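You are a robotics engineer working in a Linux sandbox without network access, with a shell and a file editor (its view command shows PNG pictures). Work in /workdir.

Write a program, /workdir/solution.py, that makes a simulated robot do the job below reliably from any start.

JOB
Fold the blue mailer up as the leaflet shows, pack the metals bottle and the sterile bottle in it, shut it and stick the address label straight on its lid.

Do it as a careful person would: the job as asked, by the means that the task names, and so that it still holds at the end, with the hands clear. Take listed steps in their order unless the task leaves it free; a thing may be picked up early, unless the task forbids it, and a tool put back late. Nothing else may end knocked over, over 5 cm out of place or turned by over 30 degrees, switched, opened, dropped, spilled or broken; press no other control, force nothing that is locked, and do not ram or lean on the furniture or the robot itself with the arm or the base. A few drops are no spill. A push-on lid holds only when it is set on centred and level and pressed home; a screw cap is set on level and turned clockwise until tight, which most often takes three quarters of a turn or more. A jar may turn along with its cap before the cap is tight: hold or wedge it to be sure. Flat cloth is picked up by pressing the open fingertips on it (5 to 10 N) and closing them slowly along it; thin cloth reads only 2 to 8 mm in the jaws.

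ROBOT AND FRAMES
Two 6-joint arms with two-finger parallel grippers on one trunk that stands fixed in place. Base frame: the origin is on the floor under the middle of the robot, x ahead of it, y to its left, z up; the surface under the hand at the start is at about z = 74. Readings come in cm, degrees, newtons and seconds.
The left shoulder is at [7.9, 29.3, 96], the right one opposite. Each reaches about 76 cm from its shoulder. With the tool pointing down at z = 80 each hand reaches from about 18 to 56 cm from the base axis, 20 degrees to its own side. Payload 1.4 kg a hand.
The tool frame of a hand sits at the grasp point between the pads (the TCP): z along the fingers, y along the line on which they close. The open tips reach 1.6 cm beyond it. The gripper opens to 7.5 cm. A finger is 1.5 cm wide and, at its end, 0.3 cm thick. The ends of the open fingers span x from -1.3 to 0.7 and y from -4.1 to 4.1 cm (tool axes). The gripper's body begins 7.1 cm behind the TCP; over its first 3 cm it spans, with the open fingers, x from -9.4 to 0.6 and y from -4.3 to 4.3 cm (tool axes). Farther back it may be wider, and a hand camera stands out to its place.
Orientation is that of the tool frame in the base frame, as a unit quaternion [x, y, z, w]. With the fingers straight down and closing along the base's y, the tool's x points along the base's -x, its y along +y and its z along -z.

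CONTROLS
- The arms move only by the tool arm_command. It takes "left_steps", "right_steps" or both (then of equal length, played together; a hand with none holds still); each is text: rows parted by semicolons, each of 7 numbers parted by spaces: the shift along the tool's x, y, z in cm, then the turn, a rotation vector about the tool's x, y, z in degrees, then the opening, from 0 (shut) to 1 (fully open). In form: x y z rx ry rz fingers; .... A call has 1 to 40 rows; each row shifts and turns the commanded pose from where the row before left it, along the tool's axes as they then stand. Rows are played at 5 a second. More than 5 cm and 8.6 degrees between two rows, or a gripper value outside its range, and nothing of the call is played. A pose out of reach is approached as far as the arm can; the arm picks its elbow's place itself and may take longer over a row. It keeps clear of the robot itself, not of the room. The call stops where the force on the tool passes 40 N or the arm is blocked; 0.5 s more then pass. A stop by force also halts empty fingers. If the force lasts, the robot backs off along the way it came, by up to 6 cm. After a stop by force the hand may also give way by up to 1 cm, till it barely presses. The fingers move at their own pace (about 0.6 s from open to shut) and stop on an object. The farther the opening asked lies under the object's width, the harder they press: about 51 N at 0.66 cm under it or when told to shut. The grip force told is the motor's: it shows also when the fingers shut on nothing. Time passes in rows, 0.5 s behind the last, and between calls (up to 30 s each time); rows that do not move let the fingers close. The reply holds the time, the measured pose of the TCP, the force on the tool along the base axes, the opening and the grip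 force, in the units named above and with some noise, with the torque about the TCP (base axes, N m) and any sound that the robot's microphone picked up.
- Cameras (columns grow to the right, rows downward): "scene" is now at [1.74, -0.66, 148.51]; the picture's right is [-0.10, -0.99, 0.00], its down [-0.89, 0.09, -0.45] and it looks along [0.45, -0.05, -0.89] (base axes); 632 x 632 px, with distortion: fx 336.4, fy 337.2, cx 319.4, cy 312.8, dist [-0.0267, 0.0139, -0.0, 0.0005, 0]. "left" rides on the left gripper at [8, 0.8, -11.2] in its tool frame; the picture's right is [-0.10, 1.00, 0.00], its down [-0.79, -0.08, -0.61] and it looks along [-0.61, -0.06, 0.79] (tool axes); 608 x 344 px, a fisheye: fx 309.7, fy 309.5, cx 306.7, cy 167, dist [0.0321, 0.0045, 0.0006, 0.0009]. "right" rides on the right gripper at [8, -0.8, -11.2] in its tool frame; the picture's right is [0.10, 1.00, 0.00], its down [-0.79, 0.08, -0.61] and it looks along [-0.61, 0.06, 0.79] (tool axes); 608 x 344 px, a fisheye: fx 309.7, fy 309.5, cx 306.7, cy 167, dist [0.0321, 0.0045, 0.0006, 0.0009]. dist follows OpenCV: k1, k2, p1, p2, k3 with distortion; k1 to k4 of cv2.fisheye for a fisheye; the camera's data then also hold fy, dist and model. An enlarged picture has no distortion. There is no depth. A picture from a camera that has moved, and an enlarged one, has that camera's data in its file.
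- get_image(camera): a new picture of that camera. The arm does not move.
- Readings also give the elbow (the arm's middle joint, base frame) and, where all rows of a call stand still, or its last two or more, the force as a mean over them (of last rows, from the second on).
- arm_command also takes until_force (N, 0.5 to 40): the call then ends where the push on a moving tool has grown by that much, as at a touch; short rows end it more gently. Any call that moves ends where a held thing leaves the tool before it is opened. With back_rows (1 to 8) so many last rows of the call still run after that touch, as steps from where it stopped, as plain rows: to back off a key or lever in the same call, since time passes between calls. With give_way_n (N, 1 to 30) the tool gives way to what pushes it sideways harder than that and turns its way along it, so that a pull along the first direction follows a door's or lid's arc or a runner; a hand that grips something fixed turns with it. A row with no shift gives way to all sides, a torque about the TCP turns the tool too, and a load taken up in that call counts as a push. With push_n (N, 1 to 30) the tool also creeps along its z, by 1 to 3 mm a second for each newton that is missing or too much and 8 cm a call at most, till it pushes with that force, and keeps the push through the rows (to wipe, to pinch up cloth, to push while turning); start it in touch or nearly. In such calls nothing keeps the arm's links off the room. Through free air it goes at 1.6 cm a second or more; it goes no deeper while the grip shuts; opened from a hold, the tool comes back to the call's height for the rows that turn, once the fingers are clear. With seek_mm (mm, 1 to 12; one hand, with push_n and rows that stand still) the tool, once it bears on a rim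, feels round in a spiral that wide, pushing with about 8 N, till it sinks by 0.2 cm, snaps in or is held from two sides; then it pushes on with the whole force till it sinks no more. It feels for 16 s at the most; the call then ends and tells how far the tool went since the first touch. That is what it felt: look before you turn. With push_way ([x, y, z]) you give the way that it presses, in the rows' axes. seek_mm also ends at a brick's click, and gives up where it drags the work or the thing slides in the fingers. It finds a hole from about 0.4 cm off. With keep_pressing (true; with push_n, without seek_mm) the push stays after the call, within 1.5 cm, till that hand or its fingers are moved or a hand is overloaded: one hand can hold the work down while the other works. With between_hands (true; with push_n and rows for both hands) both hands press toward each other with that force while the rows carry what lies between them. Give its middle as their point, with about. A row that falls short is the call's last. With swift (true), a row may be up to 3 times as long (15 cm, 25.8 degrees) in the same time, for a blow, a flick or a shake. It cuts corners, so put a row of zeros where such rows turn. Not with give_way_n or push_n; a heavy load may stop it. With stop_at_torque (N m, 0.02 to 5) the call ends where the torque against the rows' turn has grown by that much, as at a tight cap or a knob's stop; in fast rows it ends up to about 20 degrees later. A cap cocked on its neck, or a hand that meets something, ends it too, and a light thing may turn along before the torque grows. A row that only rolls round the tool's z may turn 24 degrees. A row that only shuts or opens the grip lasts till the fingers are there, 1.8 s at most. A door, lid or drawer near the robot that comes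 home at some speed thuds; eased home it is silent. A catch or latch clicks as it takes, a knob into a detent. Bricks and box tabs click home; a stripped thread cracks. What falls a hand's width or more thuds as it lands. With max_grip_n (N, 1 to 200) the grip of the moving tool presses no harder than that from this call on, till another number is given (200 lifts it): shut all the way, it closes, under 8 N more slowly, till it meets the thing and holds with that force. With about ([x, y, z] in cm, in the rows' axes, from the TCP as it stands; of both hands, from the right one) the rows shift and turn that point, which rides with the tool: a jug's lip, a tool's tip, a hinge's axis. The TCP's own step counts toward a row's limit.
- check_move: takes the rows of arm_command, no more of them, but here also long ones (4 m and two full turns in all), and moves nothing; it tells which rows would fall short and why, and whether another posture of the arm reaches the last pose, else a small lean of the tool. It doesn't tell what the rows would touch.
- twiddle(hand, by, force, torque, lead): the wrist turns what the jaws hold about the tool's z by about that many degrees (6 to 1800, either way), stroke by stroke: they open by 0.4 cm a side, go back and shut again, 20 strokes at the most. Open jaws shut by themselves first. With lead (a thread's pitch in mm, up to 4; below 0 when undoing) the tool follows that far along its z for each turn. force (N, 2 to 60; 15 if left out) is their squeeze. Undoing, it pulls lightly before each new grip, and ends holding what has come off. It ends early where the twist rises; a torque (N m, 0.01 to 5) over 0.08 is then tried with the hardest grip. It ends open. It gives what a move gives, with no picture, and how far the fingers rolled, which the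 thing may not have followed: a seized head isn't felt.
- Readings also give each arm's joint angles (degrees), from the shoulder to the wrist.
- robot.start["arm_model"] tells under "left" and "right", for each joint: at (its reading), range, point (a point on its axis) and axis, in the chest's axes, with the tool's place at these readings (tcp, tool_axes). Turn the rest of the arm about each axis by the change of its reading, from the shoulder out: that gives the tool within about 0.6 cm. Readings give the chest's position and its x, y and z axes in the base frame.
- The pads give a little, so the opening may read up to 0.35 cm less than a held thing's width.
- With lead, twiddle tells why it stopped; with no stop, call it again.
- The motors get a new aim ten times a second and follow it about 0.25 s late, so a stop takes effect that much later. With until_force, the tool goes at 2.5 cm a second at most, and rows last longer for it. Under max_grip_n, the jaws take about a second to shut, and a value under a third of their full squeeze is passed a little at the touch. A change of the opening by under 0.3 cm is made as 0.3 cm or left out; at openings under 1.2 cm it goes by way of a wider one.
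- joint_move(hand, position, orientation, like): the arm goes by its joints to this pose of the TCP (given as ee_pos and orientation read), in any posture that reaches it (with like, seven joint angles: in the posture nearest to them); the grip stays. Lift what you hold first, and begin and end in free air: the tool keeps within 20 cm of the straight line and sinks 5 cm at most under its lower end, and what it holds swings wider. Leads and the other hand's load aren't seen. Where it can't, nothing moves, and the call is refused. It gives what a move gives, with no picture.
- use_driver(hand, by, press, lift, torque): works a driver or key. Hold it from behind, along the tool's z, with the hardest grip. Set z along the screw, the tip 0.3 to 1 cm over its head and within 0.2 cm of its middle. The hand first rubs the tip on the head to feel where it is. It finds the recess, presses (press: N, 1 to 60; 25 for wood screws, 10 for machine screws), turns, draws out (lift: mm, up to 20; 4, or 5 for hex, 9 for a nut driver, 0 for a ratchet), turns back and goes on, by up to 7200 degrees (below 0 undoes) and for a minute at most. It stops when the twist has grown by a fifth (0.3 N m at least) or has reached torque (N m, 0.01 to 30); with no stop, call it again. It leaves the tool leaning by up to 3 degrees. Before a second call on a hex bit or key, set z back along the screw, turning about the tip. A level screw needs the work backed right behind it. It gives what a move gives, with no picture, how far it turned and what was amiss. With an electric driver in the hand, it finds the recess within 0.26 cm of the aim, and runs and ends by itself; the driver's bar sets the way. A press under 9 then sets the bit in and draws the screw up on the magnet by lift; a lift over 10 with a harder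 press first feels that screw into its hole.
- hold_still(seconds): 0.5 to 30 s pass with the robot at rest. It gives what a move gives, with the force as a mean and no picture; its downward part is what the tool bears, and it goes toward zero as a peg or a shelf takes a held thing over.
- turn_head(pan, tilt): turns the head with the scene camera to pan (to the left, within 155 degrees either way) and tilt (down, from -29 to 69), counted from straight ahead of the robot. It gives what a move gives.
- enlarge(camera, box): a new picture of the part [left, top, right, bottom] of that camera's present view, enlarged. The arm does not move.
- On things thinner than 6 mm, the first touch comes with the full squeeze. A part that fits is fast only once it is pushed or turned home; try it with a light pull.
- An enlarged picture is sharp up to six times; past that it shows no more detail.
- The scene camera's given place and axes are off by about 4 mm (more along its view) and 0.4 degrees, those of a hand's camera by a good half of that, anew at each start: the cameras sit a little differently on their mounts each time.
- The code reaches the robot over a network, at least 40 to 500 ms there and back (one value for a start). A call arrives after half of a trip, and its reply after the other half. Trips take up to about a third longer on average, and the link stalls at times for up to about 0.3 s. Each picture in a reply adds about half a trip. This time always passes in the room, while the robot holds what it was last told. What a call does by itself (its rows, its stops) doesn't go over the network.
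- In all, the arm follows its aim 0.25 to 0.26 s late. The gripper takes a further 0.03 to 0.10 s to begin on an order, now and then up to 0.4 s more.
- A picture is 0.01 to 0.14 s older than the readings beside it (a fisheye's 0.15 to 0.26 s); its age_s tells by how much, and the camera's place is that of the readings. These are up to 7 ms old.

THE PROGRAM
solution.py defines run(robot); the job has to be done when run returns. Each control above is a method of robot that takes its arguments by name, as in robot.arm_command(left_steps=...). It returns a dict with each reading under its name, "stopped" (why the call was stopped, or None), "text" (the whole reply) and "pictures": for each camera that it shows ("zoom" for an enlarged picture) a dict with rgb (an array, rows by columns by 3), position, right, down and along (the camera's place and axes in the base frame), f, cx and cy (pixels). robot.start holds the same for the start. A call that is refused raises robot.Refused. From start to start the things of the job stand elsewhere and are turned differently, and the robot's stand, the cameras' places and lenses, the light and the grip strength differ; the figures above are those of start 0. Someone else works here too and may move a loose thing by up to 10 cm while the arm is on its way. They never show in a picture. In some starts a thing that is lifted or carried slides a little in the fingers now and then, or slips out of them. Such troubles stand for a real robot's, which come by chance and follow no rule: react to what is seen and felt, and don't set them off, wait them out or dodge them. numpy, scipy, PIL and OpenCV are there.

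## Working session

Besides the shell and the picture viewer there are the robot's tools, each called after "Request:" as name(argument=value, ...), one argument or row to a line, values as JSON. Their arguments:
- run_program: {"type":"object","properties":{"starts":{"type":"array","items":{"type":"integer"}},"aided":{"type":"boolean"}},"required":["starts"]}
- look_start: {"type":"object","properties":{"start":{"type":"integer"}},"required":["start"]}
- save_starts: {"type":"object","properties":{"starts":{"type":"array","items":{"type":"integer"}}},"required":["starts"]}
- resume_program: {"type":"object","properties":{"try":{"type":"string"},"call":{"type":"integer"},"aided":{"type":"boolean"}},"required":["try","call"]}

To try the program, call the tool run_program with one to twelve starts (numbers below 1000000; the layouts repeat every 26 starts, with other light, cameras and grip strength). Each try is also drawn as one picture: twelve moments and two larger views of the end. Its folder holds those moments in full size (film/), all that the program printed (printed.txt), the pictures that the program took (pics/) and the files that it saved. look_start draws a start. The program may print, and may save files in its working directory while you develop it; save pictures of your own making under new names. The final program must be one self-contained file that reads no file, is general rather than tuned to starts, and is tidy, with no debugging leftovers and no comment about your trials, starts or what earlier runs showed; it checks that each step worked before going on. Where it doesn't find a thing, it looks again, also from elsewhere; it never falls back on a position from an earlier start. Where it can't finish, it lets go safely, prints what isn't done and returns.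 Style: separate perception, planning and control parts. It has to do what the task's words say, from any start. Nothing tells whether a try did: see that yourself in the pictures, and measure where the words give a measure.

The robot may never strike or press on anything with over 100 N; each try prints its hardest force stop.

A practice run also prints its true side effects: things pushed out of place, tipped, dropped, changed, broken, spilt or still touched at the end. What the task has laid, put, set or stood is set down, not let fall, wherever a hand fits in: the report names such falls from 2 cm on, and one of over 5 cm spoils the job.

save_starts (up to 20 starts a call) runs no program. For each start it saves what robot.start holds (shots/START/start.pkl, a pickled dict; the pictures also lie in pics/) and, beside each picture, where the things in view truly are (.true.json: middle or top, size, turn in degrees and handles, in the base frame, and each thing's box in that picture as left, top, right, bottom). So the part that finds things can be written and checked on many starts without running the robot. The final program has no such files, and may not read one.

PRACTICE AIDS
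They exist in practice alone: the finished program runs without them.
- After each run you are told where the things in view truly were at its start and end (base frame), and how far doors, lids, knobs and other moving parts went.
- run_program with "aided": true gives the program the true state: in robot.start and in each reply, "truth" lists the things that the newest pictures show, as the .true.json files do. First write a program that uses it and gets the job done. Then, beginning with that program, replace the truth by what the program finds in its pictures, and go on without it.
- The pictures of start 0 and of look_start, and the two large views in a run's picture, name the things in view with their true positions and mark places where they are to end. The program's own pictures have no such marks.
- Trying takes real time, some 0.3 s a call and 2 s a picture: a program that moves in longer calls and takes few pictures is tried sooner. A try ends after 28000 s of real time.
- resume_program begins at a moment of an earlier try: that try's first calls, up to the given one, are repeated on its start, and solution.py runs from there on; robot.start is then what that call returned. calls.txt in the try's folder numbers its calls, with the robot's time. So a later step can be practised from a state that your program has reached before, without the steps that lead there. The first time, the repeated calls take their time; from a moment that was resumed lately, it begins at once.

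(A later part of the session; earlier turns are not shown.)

```bash
cd /workdir && cat p/40_control.py
```

```text
# ======================================================================================================
# Control
# ======================================================================================================

class Stopped(Trouble):
    """The robot stopped a move; the hands that moved no longer press."""


class Arm:
    """One arm: where it truly is, where it is aimed, and the commands that take it there.

    The joints are soft and stick, so each is commanded beyond its goal by its dead band, in the way that it
    moves, and further by the angle that makes the wanted push. The dead band grows with the joint's load.
    """

    BAND_PER_LOAD = np.array([.12, .12, .12, .5, .8, .8])
    TRIM_LIMIT = np.array([1.2, 1.5, 1.5, 5, 5, 3])

    def __init__(self, start, hand):
        self.hand, self.chain, self.errors = hand, Chain(start, hand), Errors()
        self.bands = {1: np.array([.45, .1, .12, .5, .65, .75]), -1: -np.array([.45, .48, .4, .7, .88, .82])}
        self.lessons = {1: np.ones(6), -1: np.ones(6)}
        self.sense, self.travel, self.band, self.trim, self.torque = np.zeros((5, 6))
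        self.read(start)
        self.command, self.goal, self.sent = self.q.copy(), self.q.copy(), self.reading
        self.aim = self.actual.but(gap=min(JAW, self.gap))

    def read(self, reply):
        def value(name):
            return reply[f'{self.hand}_{name}']

        self.reading = np.array(value('ee_pos')), Rotation.from_quat(value('orientation')).as_matrix()
        self.q = self.chain.solve(*self.reading, np.array(value('joint angles'))[Chain.USED])[0]
        self.gap, self.grip, self.force = value('opening'), value('finger_force'), np.array(value('wrist_force'))

    def slack(self, q, sense):
        return self.errors.slack(self.chain.load(q) - self.torque, sense)

    @property
    def actual(self):
        p, r = self.chain.pose(self.q + self.slack(self.q, self.sense))
        return Aim(p + TIP * r[:, 2] + self.errors.base, r, self.gap)

    def believe(self, errors):
        self.errors = errors
        self.aim = self.actual.but(gap=self.aim.gap)
        self.goal = self.q.copy()

    def commands(self, way):
        """The pose to command for each aim of a way."""
        poses, turned_at = [], self.goal if self.trim.any() else self.q
        self.travel = np.zeros(6)
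        for aim in way:
            _, axes, jac = self.chain.jacobian(self.goal)
            self.torque = jac.T @ np.r_[aim.push, aim.twist + np.cross(TIP * axes[:, 2], aim.push)] / 100
            slack = self.slack(self.goal, self.sense / 2)
            self.goal = self.chain.solve(aim.tcp - self.errors.base, aim.axes, self.goal + slack)[0] - slack
            step = self.goal - turned_at
            moves = np.abs(step) > 0.06
            sense = np.where(moves, np.sign(step), self.sense)
            self.travel = self.travel * (sense == self.sense) + np.abs(step) * moves
            self.sense, turned_at = sense, np.where(moves, self.goal, turned_at)
            self.band = (self.bands[1] * (sense > 0) + self.bands[-1] * (sense < 0)
                         + sense * self.BAND_PER_LOAD * np.abs(self.chain.load(self.goal) - self.torque))
            command = (self.goal + self.band - self.errors.backlash * sense / 2 + self.trim
                       + np.degrees(self.torque / Chain.STIFFNESS))
            self.command = np.clip(command, self.chain.limits[:, 0] + 0.3, self.chain.limits[:, 1] - 0.3)
            poses.append((*self.chain.pose(self.command), aim.gap))
        self.aim = way[-1]
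        return poses

    def learn_bands(self, q_before):
        """After a move through free air, the lag of each joint that moved is its dead band."""
        moved = (self.travel > 0.8) & (np.abs(self.q - q_before) > 0.5)
        for sense, band in self.bands.items():
            taught = moved & (self.sense == sense)
            self.lessons[sense] = np.minimum(self.lessons[sense] + taught, 8)
            band += np.clip(self.command - self.q - self.band, -0.6, 0.6) * taught / self.lessons[sense]

    def take_up_lag(self, gain=0.8):
        """Adds what the joints lag behind their goal to the commands that follow."""
        lag = self.goal - self.errors.backlash * self.sense / 2 - self.q
        self.trim = np.clip(self.trim + gain * lag, -self.TRIM_LIMIT, self.TRIM_LIMIT)

    def lost_track(self):
        return np.abs(self.command - self.q - self.band).max() > 3.0

    def way(self, aims, speed, turn, rows):
        """One aim a row from the present aim through the given ones, easing out at the end."""
        way, last = [self.aim], self.aim
        for aim in aims:
            aim = within_reach(self.chain, aim.with_gap(last.gap) if aim.gap is None else aim)
            count = rows or int(np.ceil(max(np.linalg.norm(aim.tcp - last.tcp) / speed,
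                                            np.linalg.norm(rotvec_of(last.axes.T @ aim.axes)) / turn,
                                            np.linalg.norm(aim.push - last.push) / 4, 1) - 1e-6))
            way += [last.toward(aim, (i + 1) / count) for i in range(count)]
            last = aim
        before = Aim(way[-2].tip, way[-2].axes, last.gap, last.push, last.twist)
        size = max(np.linalg.norm(last.tcp - before.tcp) / 0.35, np.linalg.norm(rotvec_of(before.axes.T @ last.axes)))
        parts = (.5, .8, .93) if size > 3 else (.6, .88) if size > 1.5 else ()
        return way[1:-1] + [before.toward(last, part) for part in parts] + [last]


class Body:
    """The robot's two arms and cameras."""

    FULL_GRIP = 200

    def __init__(self, robot):
        self.robot = robot
        self.arms = {hand: Arm(robot.start, hand) for hand in HANDS}
        self.reply = robot.start
        self.head_error = np.zeros(6)
        self.head_picture = None
        self.clicks = 0

    def call(self, control, **arguments):
        self.reply = getattr(self.robot, control)(**arguments)
        self.clicks += sum(line.count('click') for line in self.reply['text'].splitlines() if line.startswith('heard'))
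        if 'left_ee_pos' in self.reply:
            for arm in self.arms.values():
                arm.read(self.reply)
        return self.reply

    def turn_head(self, pan, tilt):
        self.call('turn_head', pan=pan, tilt=tilt)
        return self.overview()

    def overview(self):
        self.head_picture = self.call('get_image', camera='scene')['pictures']['scene']
        return View(self.head_picture, self.head_error)

    def zoom(self, centre, half):
        """An enlarged picture of the head camera that shows so many cm to each side of a point."""
        whole = View(self.head_picture, self.head_error)
        size = np.array(whole.rgb.shape[1::-1])
        side = min(size.min(), int(2 * half * whole.focal[0] / ((centre - whole.pose[0]) @ whole.pose[1][:, 2])))
        corner = np.clip(whole.project(centre) - side / 2, 0, size - side).astype(int)
        reply = self.call('enlarge', camera='scene', box=[*corner.tolist(), *(corner + side).tolist()])
        return View(reply['pictures']['zoom'], self.head_error)

    def hand_view(self, hand):
        """A picture of a hand's camera, placed where the arm's errors say that it truly is."""
        self.call('hold_still', seconds=0.5)
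        view, arm = View(self.call('get_image', camera=hand)['pictures'][hand]), self.arms[hand]
        view.pose = Sighting(view, arm).camera(arm.errors)
        return view

    def move(self, aims, speed=2.0, turn=5.0, rows=None, grip=FULL_GRIP, free=False, trimmed=False, holding=False):
        """Takes each hand through its aims; speed and turn are per row."""
        before = {hand: self.arms[hand].q.copy() for hand in aims}
        for hand in aims:
            self.arms[hand].trim *= trimmed
        poses = {hand: self.arms[hand].commands(self.arms[hand].way(way if isinstance(way, list) else [way],
                                                                    speed, turn, rows))
                 for hand, way in aims.items()}
        self._play(poses, grip, holding)
        if free:
            for hand in aims:
                arm = self.arms[hand]
                if arm.lost_track():
                    self.reset(hand)
                else:
                    arm.learn_bands(before[hand])

    def follow(self, hand, aims, lead=2, **options):
        """Takes a hand along aims against a load, never aiming far ahead of where it has got to.

        Gives the number of the aim that was reached.
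        """
        arm, reached, aimed = self.arms[hand], 0, -1
        tips = np.array([aim.tip for aim in aims])
        for _ in range(len(aims) // lead + 6):
            aimed, first = min(max(aimed, reached + lead), len(aims) - 1), max(aimed, reached - 1) + 1
            self.move({hand: aims[min(first, aimed):aimed + 1]}, trimmed=True, **options)
            reached = int(np.linalg.norm(tips - arm.actual.tip, axis=1).argmin())
            if reached == len(aims) - 1:
                break
            if reached > aimed + 2:
                arm.trim *= 0
            else:
                arm.take_up_lag()
        return reached

    def reset(self, hand):
        """Commands the arm's present pose outright, so that the robot's aim is known again."""
        arm = self.arms[hand]
        pose = arm.reading
        try:
            self.call('joint_move', hand=hand, position=pose[0].tolist(),
                      orientation=Rotation.from_matrix(pose[1]).as_quat().tolist())
        except self.robot.Refused:
            pose = arm.chain.pose(arm.q + arm.band)
        arm.sent, arm.command = pose, arm.chain.solve(*pose, arm.q)[0]
        arm.believe(arm.errors)

    def _in_step(self, poses):
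        """The hands' poses as lists of equal length, with steps that are too long divided."""
        rows, last = {hand: [] for hand in poses}, {hand: self.arms[hand].sent for hand in poses}
        for i in range(max(map(len, poses.values()))):
            goal = {hand: way[min(i, len(way) - 1)] for hand, way in poses.items()}
            turn = {hand: rotvec_of(last[hand][1].T @ goal[hand][1]) for hand in poses}
            count = 1 + int(max(max(np.linalg.norm(goal[hand][0] - last[hand][0]) / 4.8,
                                    np.linalg.norm(turn[hand]) / 8.3) for hand in poses))
            for hand in poses:
                (p, r), (end, _, gap) = last[hand][:2], goal[hand]
                rows[hand] += [(p + (end - p) * k / count, r @ turn_of(turn[hand] * k / count), gap)
                               for k in range(1, count + 1)]
            last = goal
        return rows

    def _play(self, poses, grip, holding):
        """Plays the poses. The robot also stops where mere card slips out of the jaws; from there the move goes on."""
        while any(poses.values()):
            rows, steps = self._in_step(poses), {}
            for hand, way in rows.items():
                arm, text = self.arms[hand], []
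                for p, r, gap in way[:40]:
                    at, axes = arm.sent
                    numbers = [*axes.T @ (p - at), *rotvec_of(axes.T @ r), np.clip(gap / JAW, 0, 1)]
                    text.append(' '.join(f'{number:.4f}' for number in numbers))
                    arm.sent = p, r
                steps[hand + '_steps'] = ';'.join(text)
            stopped, played = self.call('arm_command', max_grip_n=grip, **steps)['stopped'], 40
            if stopped and (holding or 'left the tool' not in stopped):
                self._take_stop(rows)
                raise Stopped(stopped)
            if stopped:
                played = min(int(stopped.split()[3]), len(way) - 1)
                rows |= {hand: [(*arm.sent, arm.aim.gap)] * len(way) for hand, arm in self.arms.items() if hand not in rows}
                for arm in self.arms.values():
                    arm.sent = arm.reading
            poses = {hand: way[played:] for hand, way in rows.items()}

    def _take_stop(self, moved):
        """After a stop both arms are aimed where they are; a hand that held the work down presses again."""
        pushes = {hand: arm.aim.push for hand, arm in self.arms.items() if hand not in moved}
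        for arm in self.arms.values():
            arm.sent, arm.command = arm.reading, arm.q.copy()
            arm.believe(arm.errors)
        for hand, push in pushes.items():
            if push.any():
                self.move({hand: self.arms[hand].aim.but(push=push)})
```

```bash
cd /workdir && sed -n 1,470p p/30_planning.py
```

```text
# ======================================================================================================
# Planning
# ======================================================================================================

def standoff(axes, normal):
    """How far the middle of shut fingertips is from a plane that their corner touches."""
    return 0.6 * abs(axes[:, 0] @ normal) + 0.22 * abs(axes[:, 1] @ normal)


def across(hand, inward, forward=28.0):
    """Tool axes with the jaws' faces parallel to the side creases, leaning back from the lid."""
    return rot(Y, SIDE[hand] * inward) @ attitude(hand, 0, forward)


def by_finger(frame, place, axes, gap, toward, push=(0, 0, 0)):
    """An aim that puts one of the two fingertips, the one that lies farther along toward, at a place."""
    spread = axes[:, 1] * np.sign(axes[:, 1] @ toward)
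    return frame.aim(place - spread * gap / 2, axes, gap, push)


def shifted(frame, hand, aim, shifts):
    """The aim at some shifts (u, v, w), with u counted toward the hand's own side."""
    return [aim.but(frame.way(SIDE[hand] * u, v, w)) for u, v, w in shifts]


def rest_aim(hand, mailer):
    """A place beside and above the mailer where a hand waits."""
    return Frame(39, mailer.origin[1], FACING).aim((SIDE[hand] * 26, -6, 17), attitude(hand, 20, 10, 30))


def park_aim(hand, out=0.0):
    """A place where a hand hides nothing in the middle of the table from the head camera."""
    return Frame(25, 0, FACING).aim((SIDE[hand] * (40 + out), 0, 24 + out / 2), attitude(hand), JAW)


def sighting_aims(chain, hand, blank, balls):
    """Places over the blank, with attitudes like those of the work, from which the hand camera sees its outline."""
    keys = [(12, -5, 8, 40, 30, 35), (5, -6, 7, 28, 24, 88), (3, -1, 8, 10, 0, 90), (8, 4, 9, 0, -5, 15), (-6, 0, 8, 10, 28, 0),
            (4, 0, 7, 0, 30, -10), (10, 0, 7, 62, 20, 0), (8, 9, 8, 55, -8, 0), (10, 5, 8, 45, 40, -45)]
    frame = Frame(max(38.5, blank.origin[0]), blank.origin[1], FACING)
    for u, v, w, *lean in keys:
        aims = (within_reach(chain, frame.aim((SIDE[hand] * u, v, w + rise), attitude(hand, *lean), JAW)) for rise in (0, 3, 6))
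        yield from itertools.islice((aim for aim in aims if clearance(chain, hand, aim, balls) > 3.5), 1)


# ---- Reach and room ----

HAND_CORNERS = np.array([(x, y, z) for x in (-9.4, 0.6) for y in (-4.5, 4.5) for z in (-8.7, -12)] + [(8, 0, -12.8)])
SPARE = 5.0


def room(chain, aim):
    """By how many degrees the arm keeps from its limits at an aim; under SPARE where the hand would meet the trunk."""
    corners = aim.tip + HAND_CORNERS @ aim.axes.T
    from_trunk = np.maximum(corners[:, 0] - 21, corners[:, 2] - 89).min()
    return min(SPARE + 4 * from_trunk, chain.closed_form(aim.tcp, aim.axes)[1])


LEANS = sorted([(pitch, 0, 0) for pitch in range(-24, 49, 2)]
               + [lean for lean in itertools.product((-16, -8, 0, 8, 16, 24), (-12, -6, 0, 6, 12), (-10, -5, 0, 5, 10)) if any(lean[1:])],
               key=lambda lean: np.linalg.norm(np.multiply(lean, (1, 1.3, 1.3))))


def within_reach(chain, aim):
    """The aim, leaned about the fingertips as little as keeps the arm from its limits."""
    pitch = unit(np.cross(aim.tip - chain.points[0], Z))
    about = np.column_stack([pitch, np.cross(Z, pitch), Z])
    for lean in LEANS:
        leaned = Aim(aim.tip, turn_of(about @ lean) @ aim.axes, aim.gap, aim.push, aim.twist)
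        if room(chain, leaned) >= SPARE:
            return leaned
    raise Trouble(f'{aim.tip.round()} is out of reach')


def swing(chain, start, end):
    """Aims along a straight line on which the tool turns as it would in a move by the joints."""
    a, b = (chain.closed_form(aim.tcp, aim.axes)[0] for aim in (start, end))
    count = int(max(np.abs(b - a)[3:].max() / 15, np.linalg.norm(end.tip - start.tip) / 3.4)) + 1
    straight = np.abs(b - a)[3:].max() < 50
    between = [start.toward(end, part) if straight else
               Aim(start.tip + part * (end.tip - start.tip), chain.pose(a + part * (b - a))[1], start.toward(end, part).gap)
               for part in np.arange(1, count) / count]
    return between + [end]


def arm_balls(chain, aim, hand):
    """Balls (x, y, z, radius) that cover the forearm, the wrist, the gripper's motor and its camera."""
    _, _, joints, axes = chain.links(chain.closed_form(aim.tcp, aim.axes)[0])
    camera = np.array([8, -0.8 * SIDE[hand], -12.8])
    on_tool = [(-4.4, 0, -14, 3.6), (-4.4, 0, -16.6, 3.6), (-4.4, 0, -19, 3.6), (*camera, 2.1), (5, 0, -13.9, 1), (2, 0, -15, 1)]
    balls = [(*(aim.tip + aim.axes @ ball[:3]), ball[3]) for ball in np.array(on_tool)]
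    wrist = np.array(balls[1][:3])
    out = axes[4] * np.sign(np.cross(axes[4], wrist - joints[3]) @ np.cross(Z, wrist - joints[0]))
    balls += [(*(wrist + out * length), 3.4) for length in (2.7, 5.5)]
    balls += [(*(wrist + part * (joints[3] - wrist)), 3.6) for part in (0.33, 0.67, 1)]
    return np.array(balls + [(*(joints[3] + part * (joints[2] - joints[3])), 4) for part in np.arange(1, 9) / 8])


def gripper_points(aim):
    outline = [(x, y * (4.5 if depth > 8 else aim.gap / 2 + 0.25 * depth), -depth)
               for depth in (0, 3, 6, 8.7, 12) for y in (-1, 1) for x in np.linspace(0.6, max(-9.4, -0.6 - 0.93 * depth), 3)]
    return aim.tip + np.array(outline) @ aim.axes.T


def clearance(chain, hand, aim, balls):
    """How far a hand and its forearm keep from some balls."""
    if not len(balls):
        return np.inf
    points, radii = balls[:, :3], balls[:, 3]
    x, y, z = ((points - aim.tip) @ aim.axes).T
    half_width = np.minimum(4.5, aim.gap / 2 + np.maximum(0.22 - 0.177 * z, -0.41 - 0.387 * z) + 4.5 * (z < -8.7))
    gripper = np.max([x - 0.6, (0.93 * z - 0.6 - x) * 0.73, -9.4 - x, abs(y) - half_width, z, -12 - z], 0)
    arm = arm_balls(chain, aim, hand)
    return min((gripper - radii).min(), (cdist(arm[:, :3], points) - radii - arm[:, 3:]).min())


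def distance(points, balls):
    return (cdist(points, balls[:, :3]) - balls[:, 3]).min(initial=np.inf)


def bottle_balls(bottle):
    return bottle.balls(grid([0], (-1.8, 0, 1.8), [1.5]), 2.1)


def card_balls(mailer, above=0.0):
    points = mailer.cloud()
    points = points[points[:, 2] >= TABLE + above]
    return np.c_[points, np.zeros(len(points))]


class Bench:
    """The table's near edge, and what stands on the table besides the mailer."""

    def __init__(self):
        self.edge, self.leaflet, self.feeder, self.bottles = 20.0, np.zeros((0, 3)), None, {}

    def fixed(self):
        """Balls that cover the things which have to stay where they are."""
        balls = [np.c_[self.leaflet + (1.2 + 0.3 * w, 0, w), np.full(len(self.leaflet), 1.2)] for w in (0, 4, 8, 12, 16, 20)]
        if self.feeder is not None:
            balls.append(self.feeder.balls(grid(np.linspace(-4.8, 4.8, 5), np.linspace(-0.2, 9, 5), (0, 3.2, 6.3)), 1.4))
        return np.vstack(balls)

    def loose(self, without=None):
        return np.vstack([np.zeros((0, 4))] + [bottle_balls(bottle) for name, bottle in self.bottles.items() if name != without])

    def balls(self, without=None):
        return np.vstack([self.fixed(), self.loose(without)])


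class Surroundings:
    """What one arm has to keep clear of: the table, the other arm and some balls."""

    def __init__(self, chain, hand, other_chain, other_aim, balls):
        self.chain, self.hand = chain, hand
        gripper = gripper_points(other_aim)
        self.balls = np.vstack([balls, np.c_[gripper, np.zeros(len(gripper))],
                                arm_balls(other_chain, other_aim, OTHER[hand]) + (0, 0, 0, 2)])

    def clearance(self, aim):
        if room(self.chain, aim) < 0:
            return -5.0
        arm = arm_balls(self.chain, aim, self.hand)
        lowest = min((arm[:, 2] - arm[:, 3]).min(), gripper_points(aim)[:, 2].min())
        return min(lowest - TABLE, clearance(self.chain, self.hand, aim, self.balls))

    def route(self, start, end, wanted=2.5):
        """Aims for a short way from start to end that keeps clear; near its ends it only has to gain room."""
        side, chain = SIDE[self.hand], self.chain
        shifts = np.array([(0, 0, 0), (0, 0, 6), (0, -5, 6), (7, 0, 4), (7, -5, 8), (0, -8, 11), (0, 0, 14), (13, -5, 12),
                           (13, 3, 6), (6, -8, 18)]) * (side, 1, 1) @ rot(Z, -90).T
        limits = [(aim.tip, min(wanted, self.clearance(aim)) - 0.3) for aim in (start, end)]

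        def lack(aims):
            worst = 0.0
            for aim in aims:
                need = min(wanted, *(least + 0.2 * np.linalg.norm(aim.tip - tip) for tip, least in limits))
                worst = max(worst, need - self.clearance(aim))
            return worst

        def stations(aim):
            found = []
            for shift in [*shifts, -8 * aim.axes[:, 2]]:
                try:
                    station = within_reach(chain, aim.but(shift))
                except Trouble:
                    continue
                found.append((station, lack(swing(chain, aim, station)), np.linalg.norm(shift)))
            return found

        pairs = sorted(itertools.product(stations(start), stations(end)),
                       key=lambda pair: 30 * max(pair[0][1], pair[1][1]) + pair[0][2] + pair[1][2]
                       + np.linalg.norm(pair[0][0].tip - pair[1][0].tip))
        best = (np.inf, None)
        for (a, lack_a, _), (b, lack_b, _) in pairs:
            if max(lack_a, lack_b) < best[0]:
                middle = swing(chain, a, b)
                worst = max(lack_a, lack_b, lack(middle))
                if worst < best[0]:
                    best = (worst, [a, *middle, end])
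                if worst <= 0:
                    break
        return best[1], best[0]


def best_place(chains, mailer, bench, needs, from_edge=6.0):
    """Where the mailer is best moved to for a step, and what that costs; needs holds each hand's aims in that step."""
    card, fixed, loose = mailer.cloud()[::3], bench.fixed(), bench.loose()

    def shift_cost(shift):
        ahead = mailer.origin[0] + shift[0] - bench.edge
        return ((4 + 0.2 * np.linalg.norm(shift)) * shift.any() + 30 * max(0, from_edge - ahead) + 1.5 * max(0, 8 - ahead)
                + 10 * max(0, 1.5 - distance(card + shift, fixed)) + 3 * (distance(card + shift, loose) < 1.5))

    def cost(shift, total, limit):
        for hand, aims in needs.items():
            aims = [aim.but(shift, push=aim.push) for aim in aims]
            total += max(0, 9 - min(room(chains[hand], aim) for aim in aims)) ** 2 / 10
            total += sum(max(0, -aim.push[2] - chains[hand].most_press(aim)) for aim in aims if aim.push[2] < -15)
            if total < limit:
                total += 6 * max(0, 2 - min(clearance(chains[hand], hand, aim, fixed) for aim in aims)) ** 1.5
        return total

    shifts = np.vstack([np.zeros(3), grid(np.arange(30, 50), np.arange(-14, 23, 2), [TABLE]) - mailer.origin])
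    least, best = np.inf, None
    for first, shift in sorted(((shift_cost(shift), shift) for shift in shifts), key=lambda pair: pair[0]):
        total = cost(shift, first, least) if first < least else first
        if total < least:
            least, best = total, shift
    return mailer.moved(*(mailer.origin + best)[:2], mailer.yaw), least


# ---- Sliding the mailer ----

MIDDLE = np.array([0, 4.0, 0])
PRESS_SPOTS = np.array([spot for spot in grid(np.arange(-18, 19, 3), np.arange(-8, 25, 3))
                        if (panel_at(spot + grid((-1.4, 0, 1.4), (-1.4, 0, 1.4))) >= 0).all()])


def in_the_way(chains, bottle, card, needs):
    """Whether a bottle is too near to some points of card, or to the aims that the hands need."""
    balls = bottle_balls(bottle)
    return distance(card, balls) < 1.0 or any(clearance(chains[hand], hand, aim, balls) < 1.5
                                              for hand, aims in needs.items() for aim in aims)


def dragging(aims, press):
    """Aims for fingertips that press on card and drag it along, with the force that this takes."""
    return [aim.but(push=0.5 * press * (aim.tip - before.tip) / max(0.3, np.linalg.norm(aim.tip - before.tip)) - press * Z)
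            for before, aim in zip(aims, aims[1:])]


def straight_path(start, middle, turn):
    """Poses of the mailer on a straight slide that takes its middle to a point and turns it about that."""
    first = start.world(MIDDLE)
    count = int(max(np.linalg.norm(middle - first) / 2, abs(turn) / 8)) + 1
    return [start.moved(*(first + part * (middle - first) - rot(Z, start.yaw + part * turn) @ MIDDLE)[:2], start.yaw + part * turn)
            for part in np.linspace(0, 1, count + 1)]


def turning_path(start, goal, bench):
    """Poses of the flat blank on a short way to a goal that keeps it on the table and clear of what stands there."""
    rim = np.c_[np.vstack([points[::4] for points in SCATTER.values()]), np.zeros(sum(len(p[::4]) for p in SCATTER.values()))]
    fixed, loose = bench.fixed(), bench.loose()
    fixed = fixed[fixed[:, 2] < TABLE + 1]
    end, turn = goal.world(MIDDLE), wrap(goal.yaw - start.yaw)
    turns = [turn] + [turn - np.copysign(360, turn)] * bool(abs(turn) > 110)
    paths = [straight_path(start, end, turn) for turn in turns]
    for turn, via, share in itertools.product(turns, grid(range(34, 55, 4), range(-6, 23, 4), [TABLE]), (0, 0.5, 1)):
        first = straight_path(start, via, share * turn)
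        paths.append(first + straight_path(first[-1], end, (1 - share) * turn)[1:])

    def cost(path):
        cards = [pose.world(rim) for pose in path]
        return len(path) + 3 * (distance(np.vstack(cards[::2]), loose) < 1.5) + sum(
            3 * max(0, 1.5 - distance(card, fixed)) + 2 * max(0, bench.edge + 10 - pose.world(MIDDLE)[0])
            for pose, card in zip(path, cards))

    least, best = np.inf, None
    for path in sorted(paths, key=len):
        total = cost(path) if len(path) < least else np.inf
        if total < least:
            least, best = total, path
    return best


def turning_stroke(chains, path, bench):
    """Aims with which a fingertip of each hand, pressed on the flat blank, takes it farthest along a path."""
    places = np.array([pose.world(np.c_[PRESS_SPOTS, np.full(len(PRESS_SPOTS), CARD + 0.35)]) for pose in path])
    axes, fixed = {hand: rot(Z, FACING) @ attitude(hand, 22, 15, 60) for hand in HANDS}, bench.fixed()

    def steps(hand, tips):
        def fits(aim):
            return (aim.tip[0] > bench.edge + 1.5 and room(chains[hand], aim) > 8
                    and clearance(chains[hand], hand, aim, fixed) > 1)
        return len(list(itertools.takewhile(fits, (Aim(tip, axes[hand], 0) for tip in tips))))

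    left, right = (np.array([steps(hand, tips) for tips in places.transpose(1, 0, 2)]) for hand in HANDS)
    abreast = np.cumprod(places[:, :, None, 1] - places[:, None, :, 1] > 12, axis=0).sum(0)
    span = cdist(PRESS_SPOTS, PRESS_SPOTS)
    counts = np.minimum(np.minimum(left[:, None], right), abreast) * (span > 17)
    pair = np.unravel_index((counts - abs(span - 24) / 20).argmax(), counts.shape)
    if counts[pair] < 2:
        raise Trouble('the hands cannot get at the blank to turn it')
    return {hand: [Aim(tip, axes[hand], 0) for tip in places[:counts[pair], spot]] for hand, spot in zip(HANDS, pair)}


PIN_APPROACH = [(0, -3, 10), (0, -0.5, 4), (0, 0, 1)]
OPEN_APPROACH = [(4, -1, 11), (0, 0, 1)]


def base_pin(mailer, hand, out=4.6, gap=5.5, lean=0.0):
    """Fingertips standing on the base, clear of raised walls; on the lid if that is shut."""
    axes = across(hand, lean)
    height = LID_TOP if mailer.angles['lid'] > 75 else CARD
    return mailer.aim((SIDE[hand] * out, -0.5, height + standoff(axes, Z)), axes, gap)


def sliding_stroke(path):
    """Aims with which fingertips, pressed on the base, take the mailer along a path."""
    angles = path[0].angles
    narrow = angles['lid'] < 75 and any(angles[f'{hand} wing'] > 30 or 30 < angles[f'{hand} outer'] < 80 for hand in HANDS)
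    if narrow or abs(path[-1].yaw - path[0].yaw) < 1:
        hand = 'left' if path[0].origin[1] + path[-1].origin[1] > 0 else 'right'
        return {hand: [base_pin(pose.moved(*pose.origin[:2], path[0].yaw), hand, 0, 2) for pose in path]}
    return {hand: [base_pin(pose, hand, 6.0, 0, 13) for pose in path] for hand in HANDS}


def flat_pin(u, v, gap, lean, heading=0.0):
    """Gives the function that stands two fingertips on a flat panel; u is counted toward the hand's own side."""
    def pin(mailer, hand):
        axes = rot(Z, -SIDE[hand] * heading) @ attitude(hand, lean, 0, 90)
        return mailer.aim((SIDE[hand] * u, v, CARD + standoff(axes, Z)), axes, gap)
    return pin


# ---- Folding ----

def rest_after(angle):
    """The angle to which a crease springs back after it was bent so far."""
    return max(0.0, 0.55 * angle - 3.7)


SHUT_FINGERS = np.array([(x, side * (0.22 + 0.177 * depth), -depth) for depth in np.arange(0, 3.01, 0.05)
                         for x in (0.6, -0.6 - 0.93 * depth) for side in (-1, 1)])


def behind_panel(state, name, spot, axes):
    """Where shut fingertips are, level with a flat spot of a panel, when the fingers touch it from outside."""
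    _, _, away, outline = PANELS[name]
    turn = state.frame(name)[0]
    points = SHUT_FINGERS @ axes.T @ turn
    under = points[:, :2] @ away <= max(0.1, *(np.array(outline) - spot) @ away)
    return state.on(name, *spot, -CARD / 2 - points[under, 2].max())


def crease_stiffness(name):
    """N cm for each degree; it goes with the crease's length."""
    _, crease, away, outline = PANELS[name]
    points = np.array(outline)
    on_crease = points[np.abs((points - crease) @ away) < 0.05]
    return 0.013 * np.ptp(on_crease @ (away[1], away[0]))


@dataclasses.dataclass
class Fold:
    """How shut fingers push a panel round its crease while the other hand, at its pin, holds the mailer down.

    Each key holds the panel's angle, the flat place (u, v) that is touched, and the tool's attitude. Before and after
    are shifts from the first and the last aim. Each u is counted toward the pushing hand's own side.
    """

    panel: str
    keys: list
    before: list
    after: list
    pin: object = base_pin
    force: float = 24
    lead: int = 3
    speed: float = 1.2

    def name(self, hand):
        return self.panel if self.panel in PANELS else f'{hand} {self.panel}'

    def in_reach(self, chain, mailer, hand):
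        """This fold, with the least change of each key's attitude that keeps the arm from its limits."""
        changes = sorted(itertools.product((0, -8, 8, -16), range(-15, 31, 5), (0, -15, 15)),
                         key=lambda change: np.linalg.norm(np.multiply(change, (1, 1, 0.6))))
        name, keys = self.name(hand), []
        for angle, u, v, *lean in self.keys:
            place = mailer.folded({name: angle}).on(name, SIDE[hand] * u, v, -0.6)
            change = max(changes, key=lambda c: min(8, room(chain, mailer.aim(place, attitude(hand, *np.add(lean, c))))))
            keys.append((angle, u, v, *np.add(lean, change)))
        return dataclasses.replace(self, keys=keys)

    def aims(self, mailer, hand):
        """Aims that lead to the panel, push it round, let it come back gently, and lead away."""
        name, keys = self.name(hand), np.array(self.keys, float)
        _, crease, away, _ = PANELS[name]
        now, last = mailer.angles[name], keys[-1, 0]

        def aim(angle, strain, binding=0.0):
            u, v, *lean = [np.interp(angle, keys[:, 0], column) for column in keys[:, 1:].T]
            state, axes, spot = mailer.folded({name: angle}), attitude(hand, *lean), np.array([SIDE[hand] * u, v])
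            place = behind_panel(state, name, spot, axes)
            place[2] = max(place[2], standoff(axes, Z) + 0.35)
            torque = crease_stiffness(name) * max(0, strain) + binding * (name in ('front', 'back'))
            return mailer.aim(place, axes, 0, torque / ((spot - crease) @ away) * state.normal(name))

        rest = max(rest_after(last), now)
        forth = [aim(a, min(a - now, a - rest_after(a)), np.interp(a, (126, 148), (0, 18)))
                 for a in np.r_[np.arange(min(keys[0, 0], now - 3), last - 2, 6), last]]
        back = [aim(a, 0.7 * (a - rest)) for a in np.arange(last - 6, min(rest - 8, last - 7), -6)]
        return shifted(mailer, hand, forth[0], self.before), forth, back, shifted(mailer, hand, back[-1], self.after)

    def needs(self, mailer, hand):
        before, forth, _, after = self.aims(mailer.resting_on('base'), hand)
        return {hand: [before[-1], *forth[::5], forth[-1], after[-1]],
                OTHER[hand]: [self.pin(mailer, OTHER[hand]).but(push=-self.force * Z)]}


BACK_UP = Fold('back', [(8, 11.3, 16, 55, 15, 0), (30, 10, 15.5, 55, 10, 0), (50, 8, 14.5, 55, 0, 0), (80, 7, 12, 58, -10, 0),
                        (108, 6.5, 10.5, 55, -10, 0)],
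               [(4, 0, 8), (4, 0, 0)], [(2, 1, -0.5), (10, 1, 0)], flat_pin(1, -2.3, 4.5, 38, 20), 20, 2, 1)
FRONT_OVER = Fold('front', [(8, 5.5, -10.1, 20, 25, 90), (45, 5.5, -9.6, 25, 25, 90), (72, 5.5, -9.2, 30, 24, 88),
                            (96, 5.5, -8.5, 32, 18, 85), (130, 5.5, -8.5, 35, 5, 80), (164, 5.5, -8.9, 35, 0, 75)],
                  [(0, -1.8, 9), (0, -1.8, 1), (0, -1.8, 0)], [(0, -1.5, 0), (3, -1.5, 8)], flat_pin(3, 2.2, 4, 35), 20, 2, 0.8)
BACK_OVER = Fold('back', [(44, 7.5, 14.5, 55, 0, 0), (80, 6.5, 13, 58, -10, 0), (110, 6.5, 11.5, 55, -10, 0),
                          (134, 6.5, 9.6, 50, -10, 0), (154, 6.5, 9.2, 45, -10, 0)],
                 [(8, 0, 8), (8, 0, 0)], [(2, 1, 0), (11, 1, 3)], flat_pin(16.2, 0, 7.5, 38), 30, 2, 1)
BACK_EAR = Fold('back ear', [(-38, 13.4, 7.2, 50, 10, 0), (0, 13, 7.2, 50, 5, 0), (35, 13, 7.2, 50, 5, -15),
                             (70, 13, 7.2, 50, 20, -30), (105, 13, 7.2, 50, 40, -45), (150, 13, 7.2, 42, 50, -60)],
                [(7, 0, 10), (4, 0, 2)], [(3, 0, 2), (8, 0, 9)])
FRONT_EAR = Fold('front ear', [(-50, 13, -7.4, 20, 25, 50), (0, 13, -7.4, 25, 30, 45), (35, 13, -7.4, 32, 32, 45),
                               (70, 13, -7.4, 40, 30, 35), (105, 13, -7.4, 45, 22, 40), (150, 13, -7.5, 46, 8, 58)],
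                 [(0, -3, 10), (-0.5, -2.2, 0.5)], [(3, 0, 2), (8, 0, 9)])
TUCK = Fold('tuck', [(-30, 3.5, 23.7, 55, -10, 0), (40, 3.5, 23.7, 55, -10, 0), (80, 3.5, 23.5, 52, -5, 0), (110, 3.5, 23.2, 48, 5, 0)],
            [(4, 2, 5), (0, 0, 0)], [(4, 1, 5)], lead=4)


FRONT_ON_TABLE = 11.9


class Prising:
    """Lifts the edge of a flat flap: one finger stands just behind its crease, the other takes the edge up."""

    def __init__(self, mailer, hand, flap):
        side = SIDE[hand]
        self.mailer, self.hand = mailer, hand
        crease, self.outward, self.width, self.upright, behind, squeeze, self.press, self.grip = {
            'front': ((side * 2.8, -5.3, 0), -Y, 5.0, attitude(hand, 10, 0, 90), 1.4, 0.5, 26, 16),
            'back': ((side * 11.0, 5.3, 0), Y, 4.8, attitude(hand, 0, 0, 90), 1.4, 0.5, 24, 14),
            'back ear': ((side * 9.35, 7.3, 0), side * X, 4.95, attitude(hand, 0, 20, 0), 1.2, 0.7, 20, 12),
            'inner': ((side * 14.58, 0.3, 0), side * X, 5.39, attitude(hand, 0, 29, 0), 1.2, 0.9, 20, 12),
        }[flap]
        self.foot = crease - behind * self.outward + Z * (CARD + standoff(self.upright, Z))
        self.span, self.shut = self.width + behind, self.width - squeeze

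    def aim(self, tilt, spread=0.0, height=0.0, press=0.0, gap=None, load=0.5):
        """Spread is the room between the edge and the outer finger; load is that finger's share of the press."""
        lift, span = rot(np.cross(self.outward, Z), tilt), self.span + spread
        aim = self.mailer.aim(self.foot + height * Z + lift @ self.outward * span / 2, lift @ self.upright,
                              span if gap is None else gap, -press * Z)
        aim.twist = np.cross(self.mailer.axes @ lift @ self.outward * span * (load - 0.5), aim.push)
        return aim

    def needs(self, top):
        return {self.hand: [self.aim(-1, 0.6), self.aim(top / 2), self.aim(top)]}
```

```bash
cd /workdir && sed -n 470,740p p/30_planning.py
```

```text
        return {self.hand: [self.aim(-1, 0.6), self.aim(top / 2), self.aim(top)]}


class SideWall:
    """Rolls one side wall over its ears.

    The hand of that side curls the wall up, pinches it double to break its inner crease, and then keeps it upright
    with one finger behind it and one on top. The other hand pinches the inner wall home, and the finger on top
    presses the tabs into their slots.
    """

    def __init__(self, mailer, hand):
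        self.mailer, self.hand, self.side = mailer, hand, SIDE[hand]

    def _behind(self, keys):
        return [self.mailer.aim((self.side * u, 0.5, w), across(self.hand, lean, 25), 0, (-self.side * inward, 0, up))
                for u, w, lean, inward, up in keys]

    def wedge(self):
        """Shut fingers slide under the inner wall, and push the outer one up against the ears."""
        return self._behind([(21.5, 0.7, 52, 0, 0), (19.6, 0.7, 52, 0, 0), (18.2, 0.7, 52, 0.3, 0.2), (16.8, 0.8, 52, 0.6, 0.4),
                             (15.5, 1, 52, 0.8, 0.6), (14.4, 1.3, 52, 0.8, 0.8), (13.5, 1.9, 52, 0.8, 1), (12.6, 2.6, 52, 1, 1),
                             (11.6, 3.3, 50, 1.2, 0.7), (10.6, 3.6, 48, 1.4, 0.3)])

    def climb(self):
        """They then slide up till they are behind the inner wall."""
        return self._behind([(11.3, 5.6, 47, 0.8, 0), (12.2, 8.1, 46, 0.3, 0)])

    def astride(self, out, v, w, lean, gap, inward=0.0, down=0.0):
        """The own hand's outer fingertip is so far out from the upright wall, and its other one farther in."""
        axes = across(self.hand, lean, np.interp(lean, (0, 68), (28, 22)))
        return by_finger(self.mailer, (self.side * (9.75 + out), v, w), axes, gap, self.side * X,
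                         (-self.side * inward, 0, -down))

    def double(self):
        keys = [(7.85, 0.5, 2.8, 46, 7.5), (5.25, 0, 2.75, 50, 7.5, 0.6), (2.15, -0.5, 2.75, 56, 6.2, 1, 0.3),
                (0.75, -1, 2.8, 55, 5.1, 1, 0.8), (0.7, -1, 2.75, 40, 4.4, 1, 1.2), (0.5, -1.5, 2.6, 25, 3.35, 1, 2),
                (0.3, -1.5, 2.3, 13, 2, 1, 3), (0.3, -1.5, 2.0, 8, 1.2, 1, 3)]
        return [self.astride(*key) for key in keys]

    def mount(self):
        keys = [(0.2, -1.5, 2.5, 13, 2, 0.5), (0.1, -1, 2.7, 22, 3.6, 1), (0.1, 0.5, 2.7, 45, 4.4, 1.5), (0.1, 1.7, 2.6, 68, 3.6, 1.5),
                (0, 1.7, 1.9, 68, 3.6, 2, 3), (0, 1.7, 1.8, 68, 3.6, 2, 7)]
        return [self.astride(*key) for key in keys]

    def pinch(self):
        """Aims for the other hand, whose inner finger leads the inner wall down."""
        axes = across(OTHER[self.hand], 7)
        keys = [(6, 7, 4.8), (6, 4.9, 4.8), (6.3, 3.7, 4.4), (6.9, 2.9, 3.6), (8, 2.4, 2.1), (9, 2.2, 1.0)]
        return [by_finger(self.mailer, (self.side * u, -2.4, w), axes, gap, -self.side * X) for u, w, gap in keys]

    def needs(self):
        own = self.wedge()[::3] + self.climb()[1:] + self.double()[:3] + [self.mount()[-1].but(push=-20 * Z)]
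        return {self.hand: own, OTHER[self.hand]: [base_pin(self.mailer, OTHER[self.hand]), *self.pinch()[::2]]}


def astride_lid(mailer, hand, out, before, gap, heading=0.0, push=(0, 0, 0)):
    """Jaws that come from the side; the front fingertip is so far out from the wing's crease and before the lid."""
    lean = mailer.angles['back'] + mailer.angles['lid'] - 90
    place = mailer.on('lid', SIDE[hand] * (8.76 + out), 14.7, before)
    axes = rot(X, lean) @ rot(Z, SIDE[hand] * heading) @ attitude(hand, np.interp(out, (-1, 2), (72, 62)), 0, 90)
    return by_finger(mailer, place, axes, gap, -Y, push)


def wing_wrap(mailer, hand):
    """Aims on which the front finger takes a wing round its crease till the jaws could pinch it to the lid."""
    aims = [astride_lid(mailer, hand, 2.7, -behind, 5.5) for behind in (3.4, 2.7, 2, 1.4, 0.7)]
    for angle in range(0, 141, 14):
        normal = mailer.folded({hand + ' wing': angle}).normal(hand + ' wing')
        force = crease_stiffness(hand + ' wing') * (angle - rest_after(angle)) / 2.7
        gap = np.interp(angle, (100, 140), (5.5, 2.6))
        aims.append(astride_lid(mailer, hand, 2.7 * cos(angle), 2.7 * sin(angle), gap, 0, force * normal))
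    return aims


def lid_flap_needs(mailer, hand):
    """The aims for the two wings, and for the tuck flap if this hand folds it."""
    needs = {each: [astride_lid(mailer, each, 8, 3, 6), *wing_wrap(mailer, each)[::5]] for each in HANDS}
    return needs | {hand: needs[hand] + TUCK.needs(mailer, hand)[hand]}


BACKSTOP_APPROACH = [(8, 3, 3), (0, 1, 1.2), (0, 0, 1)]


def backstop(mailer, hand):
    """Open jaws flat against the back wall, with the lower fingertip standing on the table."""
    return by_finger(mailer, (SIDE[hand] * 3.5, 6.0, 0.25), attitude(hand, 60), 5, -Z)


class Shutting:
    """One finger leads the tuck flap in behind the front wall; the other follows on the lid and presses it home."""

    ALONG = 4.3
    LEAN = 30

    def __init__(self, mailer, hand):
        self.mailer, self.hand, self.u = mailer, hand, -SIDE[hand] * self.ALONG

    def _state(self, lid, tuck):
        return self.mailer.folded({'lid': lid + 90 - self.mailer.angles['back'], 'tuck': tuck})

    def _axes(self, tilt):
        return attitude(self.hand, self.LEAN, tilt, 90)

    def leading(self):
        first, start = self.mailer.angles['tuck'], min(45, self.mailer.angles['lid'] - 8)
        keys = np.array([(start, first), (max(start, 25), first), (max(start, 42), first + 4), (51, max(first + 4, 80)),
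                         (56, 96), (61, 110), (65, 114), (70, 112)])
        aims = []
        for step in np.linspace(0, 7, 22):
            lid, tuck = (np.interp(step, range(8), column) for column in keys.T)
            state = self._state(lid, tuck)
            front, rear = state.on('tuck', self.u, 23.4, -0.25), state.on('lid', self.u, 18.0, -0.5)
            axes = self._axes(max(np.interp(lid, (0, 50), (20, -5)), angle_about(X, Y, rear - front)))
            push = (crease_stiffness('tuck') * (tuck - first) / 2.8 * 0.8 * state.normal('tuck')
                    + max(0, lid) / 80 * state.normal('lid'))
            aims.append(by_finger(self.mailer, front, axes, np.linalg.norm(rear - front), -Y, push))
        return aims

    def pressing(self):
        keys = [(70, 30, 3.6, 1.5), (71, 22, 5.2, 1), (76, 15, 5.5, 1.5), (83, 10, 5.5, 2), (90, 8, 5.5, 3), (91, 8, 5.5, 8)]
        return [by_finger(self.mailer, self._state(lid, 90).on('lid', self.u, 18.0, -0.4), self._axes(tilt), gap, Y, -force * Z)
                for lid, tilt, gap, force in keys]

    def needs(self):
        other = OTHER[self.hand]
        stop = backstop(self.mailer, other)
        return {self.hand: self.leading()[::5] + self.pressing()[-1:], other: [stop, *shifted(self.mailer, other, stop, [(5, 2, 2)])]}


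# ---- Bottles and label ----

def bottle_grip(bottle, hand, lean, end=0.0, askew=0.0, tilt=0.0):
    """Open jaws about a lying bottle, leaning toward one of its ends; they may be askew and tilted across it."""
    axes = rot(Z, end + askew) @ rot(Y, tilt) @ attitude(hand, 0, lean)
    return bottle.aim(np.array([0, 0.3 if end else -0.7, 2.1 + 2.5 * abs(sin(tilt))]) + TIP * axes[:, 2], axes, 7.0)


class Carry:
    """How a hand takes a bottle to a goal: the grip, and the bottle's places on the way as shifts from the goal."""

    HOVER = 7.0

    def __init__(self, hand, grip, goal, way):
        self.hand, self.grip, self.goal, self.way = hand, grip, goal, way

    def taking(self, bottle):
        aim = bottle_grip(bottle, self.hand, *self.grip)
        return [aim.but(self.HOVER * Z - 2 * aim.axes[:, 2]), aim.but(3.5 * Z), aim]

    def setting(self):
        lean, end, _, tilt = self.grip
        aim = bottle_grip(self.goal, self.hand, lean, end).but(2.5 * abs(sin(tilt)) * Z, gap=0)
        return [aim.but(shift) for shift in self.way]


def plan_carry(chain, hand, bottle, goals, leans, balls):
    """The plainest grip with which a bottle can be taken to the first possible of some goals; None if there is none.

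    Each goal is a frame for the bottle with the shifts that lead to it.
    """
    grips = sorted(itertools.product(leans, (0, 180), (0, -15, 15, -30, 30), (0, -12, 12, -24, 24)),
                   key=lambda grip: abs(grip[0] - leans[0]) / 3 + abs(grip[2]) + 2 * abs(grip[3]))

    def in_reach(aims):
        return all(room(chain, aim) > 8 for aim in aims)

    for grip in grips:
        taking = Carry(hand, grip, None, None).taking(bottle)
        if in_reach(taking) and all(clearance(chain, hand, aim, balls) > 0.6 for aim in taking):
            for goal, way in goals:
                carry = Carry(hand, grip, goal, way)
                if in_reach(carry.setting()):
                    return carry
    return None


def spots_aside(hand, bottle, bench, others, card):
    """Goals for a bottle that are out of the way of some points of card, the best first."""
    spots = grid(np.arange(max(33, bench.edge + 7), 56, 3), -SIDE[hand] * np.arange(40, 53, 4), [TABLE])
    spots = [spot for spot in spots if distance([spot], others) > 7 and cdist([spot], card).min() > 7]
    spots.sort(key=lambda spot: abs(spot[0] - 44) / 2 - abs(spot[1]) + 0.1 * np.linalg.norm(spot - bottle.origin))
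    return [(Frame(*spot[:2], yaw), [4.3 * Z, 0.8 * Z, 0 * Z]) for spot in spots[:6] for yaw in (-90, 90, -60, 120, -120, 60)]


def spots_inside(mailer, hand, u):
    """Goals for a bottle in the mailer, either way round; the way leads over the side wall, before the lid's wing."""
    side = SIDE[hand]
    way = [(side * 20 - u, -4, 4.3), (side * 15 - u, -3.8, 6.6), (0, -3.4, 6.6), (0, -0.9, 6.2), (0, 0, 2), (0, 0, CARD)]
    return [(Frame(*mailer.world((u, v, 0))[:2], mailer.yaw + turn), [mailer.way(*shift) for shift in way])
            for v, turn in ((0.3, 0), (0, 180))]


def is_inside(mailer, bottle):
    u, v, _ = mailer.local(bottle.origin)
    return mailer.angles['front'] > 70 and abs(u) < 8 and abs(v) < 4


ASIDE_LEANS = (15, 0, 30, 45)
PACKING_LEANS = (40, 34)
SLOT = 2.9


def packing_needs(mailer, hand):
    return [aim for u in (-SLOT, SLOT)
            for aim in Carry(hand, (PACKING_LEANS[0], 0, 0, 0), *spots_inside(mailer, hand, u)[0]).setting()[2::3]]


class LabelGrip:
    """A pinch on the label's free end by its faces, with the hand's camera on its outer side.

    The jaws lie in a plane through that end, which rises toward the hand by the pitch and is twisted about the
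    label's length. In this plane the fingers are turned by the heading.
    """

    DEPTH = 1.4

    def __init__(self, hand, heading, pitch, twist=0.0):
        side = SIDE[hand]
        self.hand, self.heading, self.pitch = hand, heading, pitch
        self.along = rot(X, -pitch) @ Y
        self.axes = (rot(X, -pitch) @ rot(Y, side * twist) @ rot(Z, side * heading)
                     @ np.column_stack([side * X, -side * Z, Y]))

    def at(self, frame, place, gap=0.0):
        """The aim that has the lower fingertip at a place; the frame's v runs along the label from its free end."""
        return by_finger(frame, np.asarray(place, float) - 0.15 * self.along, self.axes, gap, -Z)

    def taking(self, label):
        under = np.array([0, -4, FEEDER_TOP]) + self.DEPTH * self.along
        held = np.array([0, -1.65, FEEDER_TOP]) - (2.35 - self.DEPTH) * self.along
        return [self.at(label, under - (0, 3, 0.1), 3.6), self.at(label, under - (0, 0.1, 0.1), 3.6),
                self.at(label, (under + held) / 2 + (0, 0, 0.1), 1.7), self.at(label, held)]

    def peeling(self, label):
        return [self.at(label, (0, self.DEPTH - 4 + 0.45 * rise, FEEDER_TOP + rise)) for rise in (1, 6, 9)]

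    def laying(self, mailer):
        """Aims that set the label's far edge on the lid and then lower the held end."""
        edge, free = np.array([LABEL_PLACE, 4, LID_TOP]), 8 - self.DEPTH
        touch = edge - free * self.along
        down = [edge - free * rot(X, -slope) @ Y + (0, 0.005 * (self.pitch - slope), 0) for slope in np.linspace(self.pitch, 5, 5)[1:]]
        return [self.at(mailer, place) for place in [touch + 4 * Z, touch + 0.6 * Z, touch, *down]]


def label_grip(chain, hand, label):
    """The plainest grip with which a hand can take the label off its feeder."""
    def cost(angles):
        grip = LabelGrip(hand, *angles)
        aims = grip.taking(label)[:2] + grip.peeling(label)[-1:]
        strain = max(0, 10 - min(room(chain, aim) for aim in aims))
        return strain ** 2 + np.linalg.norm((np.array(angles) - (-10, 35, 0)) * (1, 0.6, 1.5))

    return LabelGrip(hand, *min(grid(range(-40, 31, 5), range(15, 61, 5), range(-20, 31, 5)), key=cost))


def laying_needs(mailer, grip):
    other = OTHER[grip.hand]
    return {grip.hand: grip.laying(mailer)[::3], other: [on_label(mailer, other, v) for v in (3.2, -3.2)]}


LABEL_APPROACH = [(2, 1, 7), (0, 0, 1)]


def on_label(mailer, hand, v):
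    """Shut fingertips on the middle line of the label's place."""
    axes = attitude(hand, 22, 0, 90)
    return mailer.aim((LABEL_PLACE, v, LID_TOP + standoff(axes, Z)), axes, 0)
```

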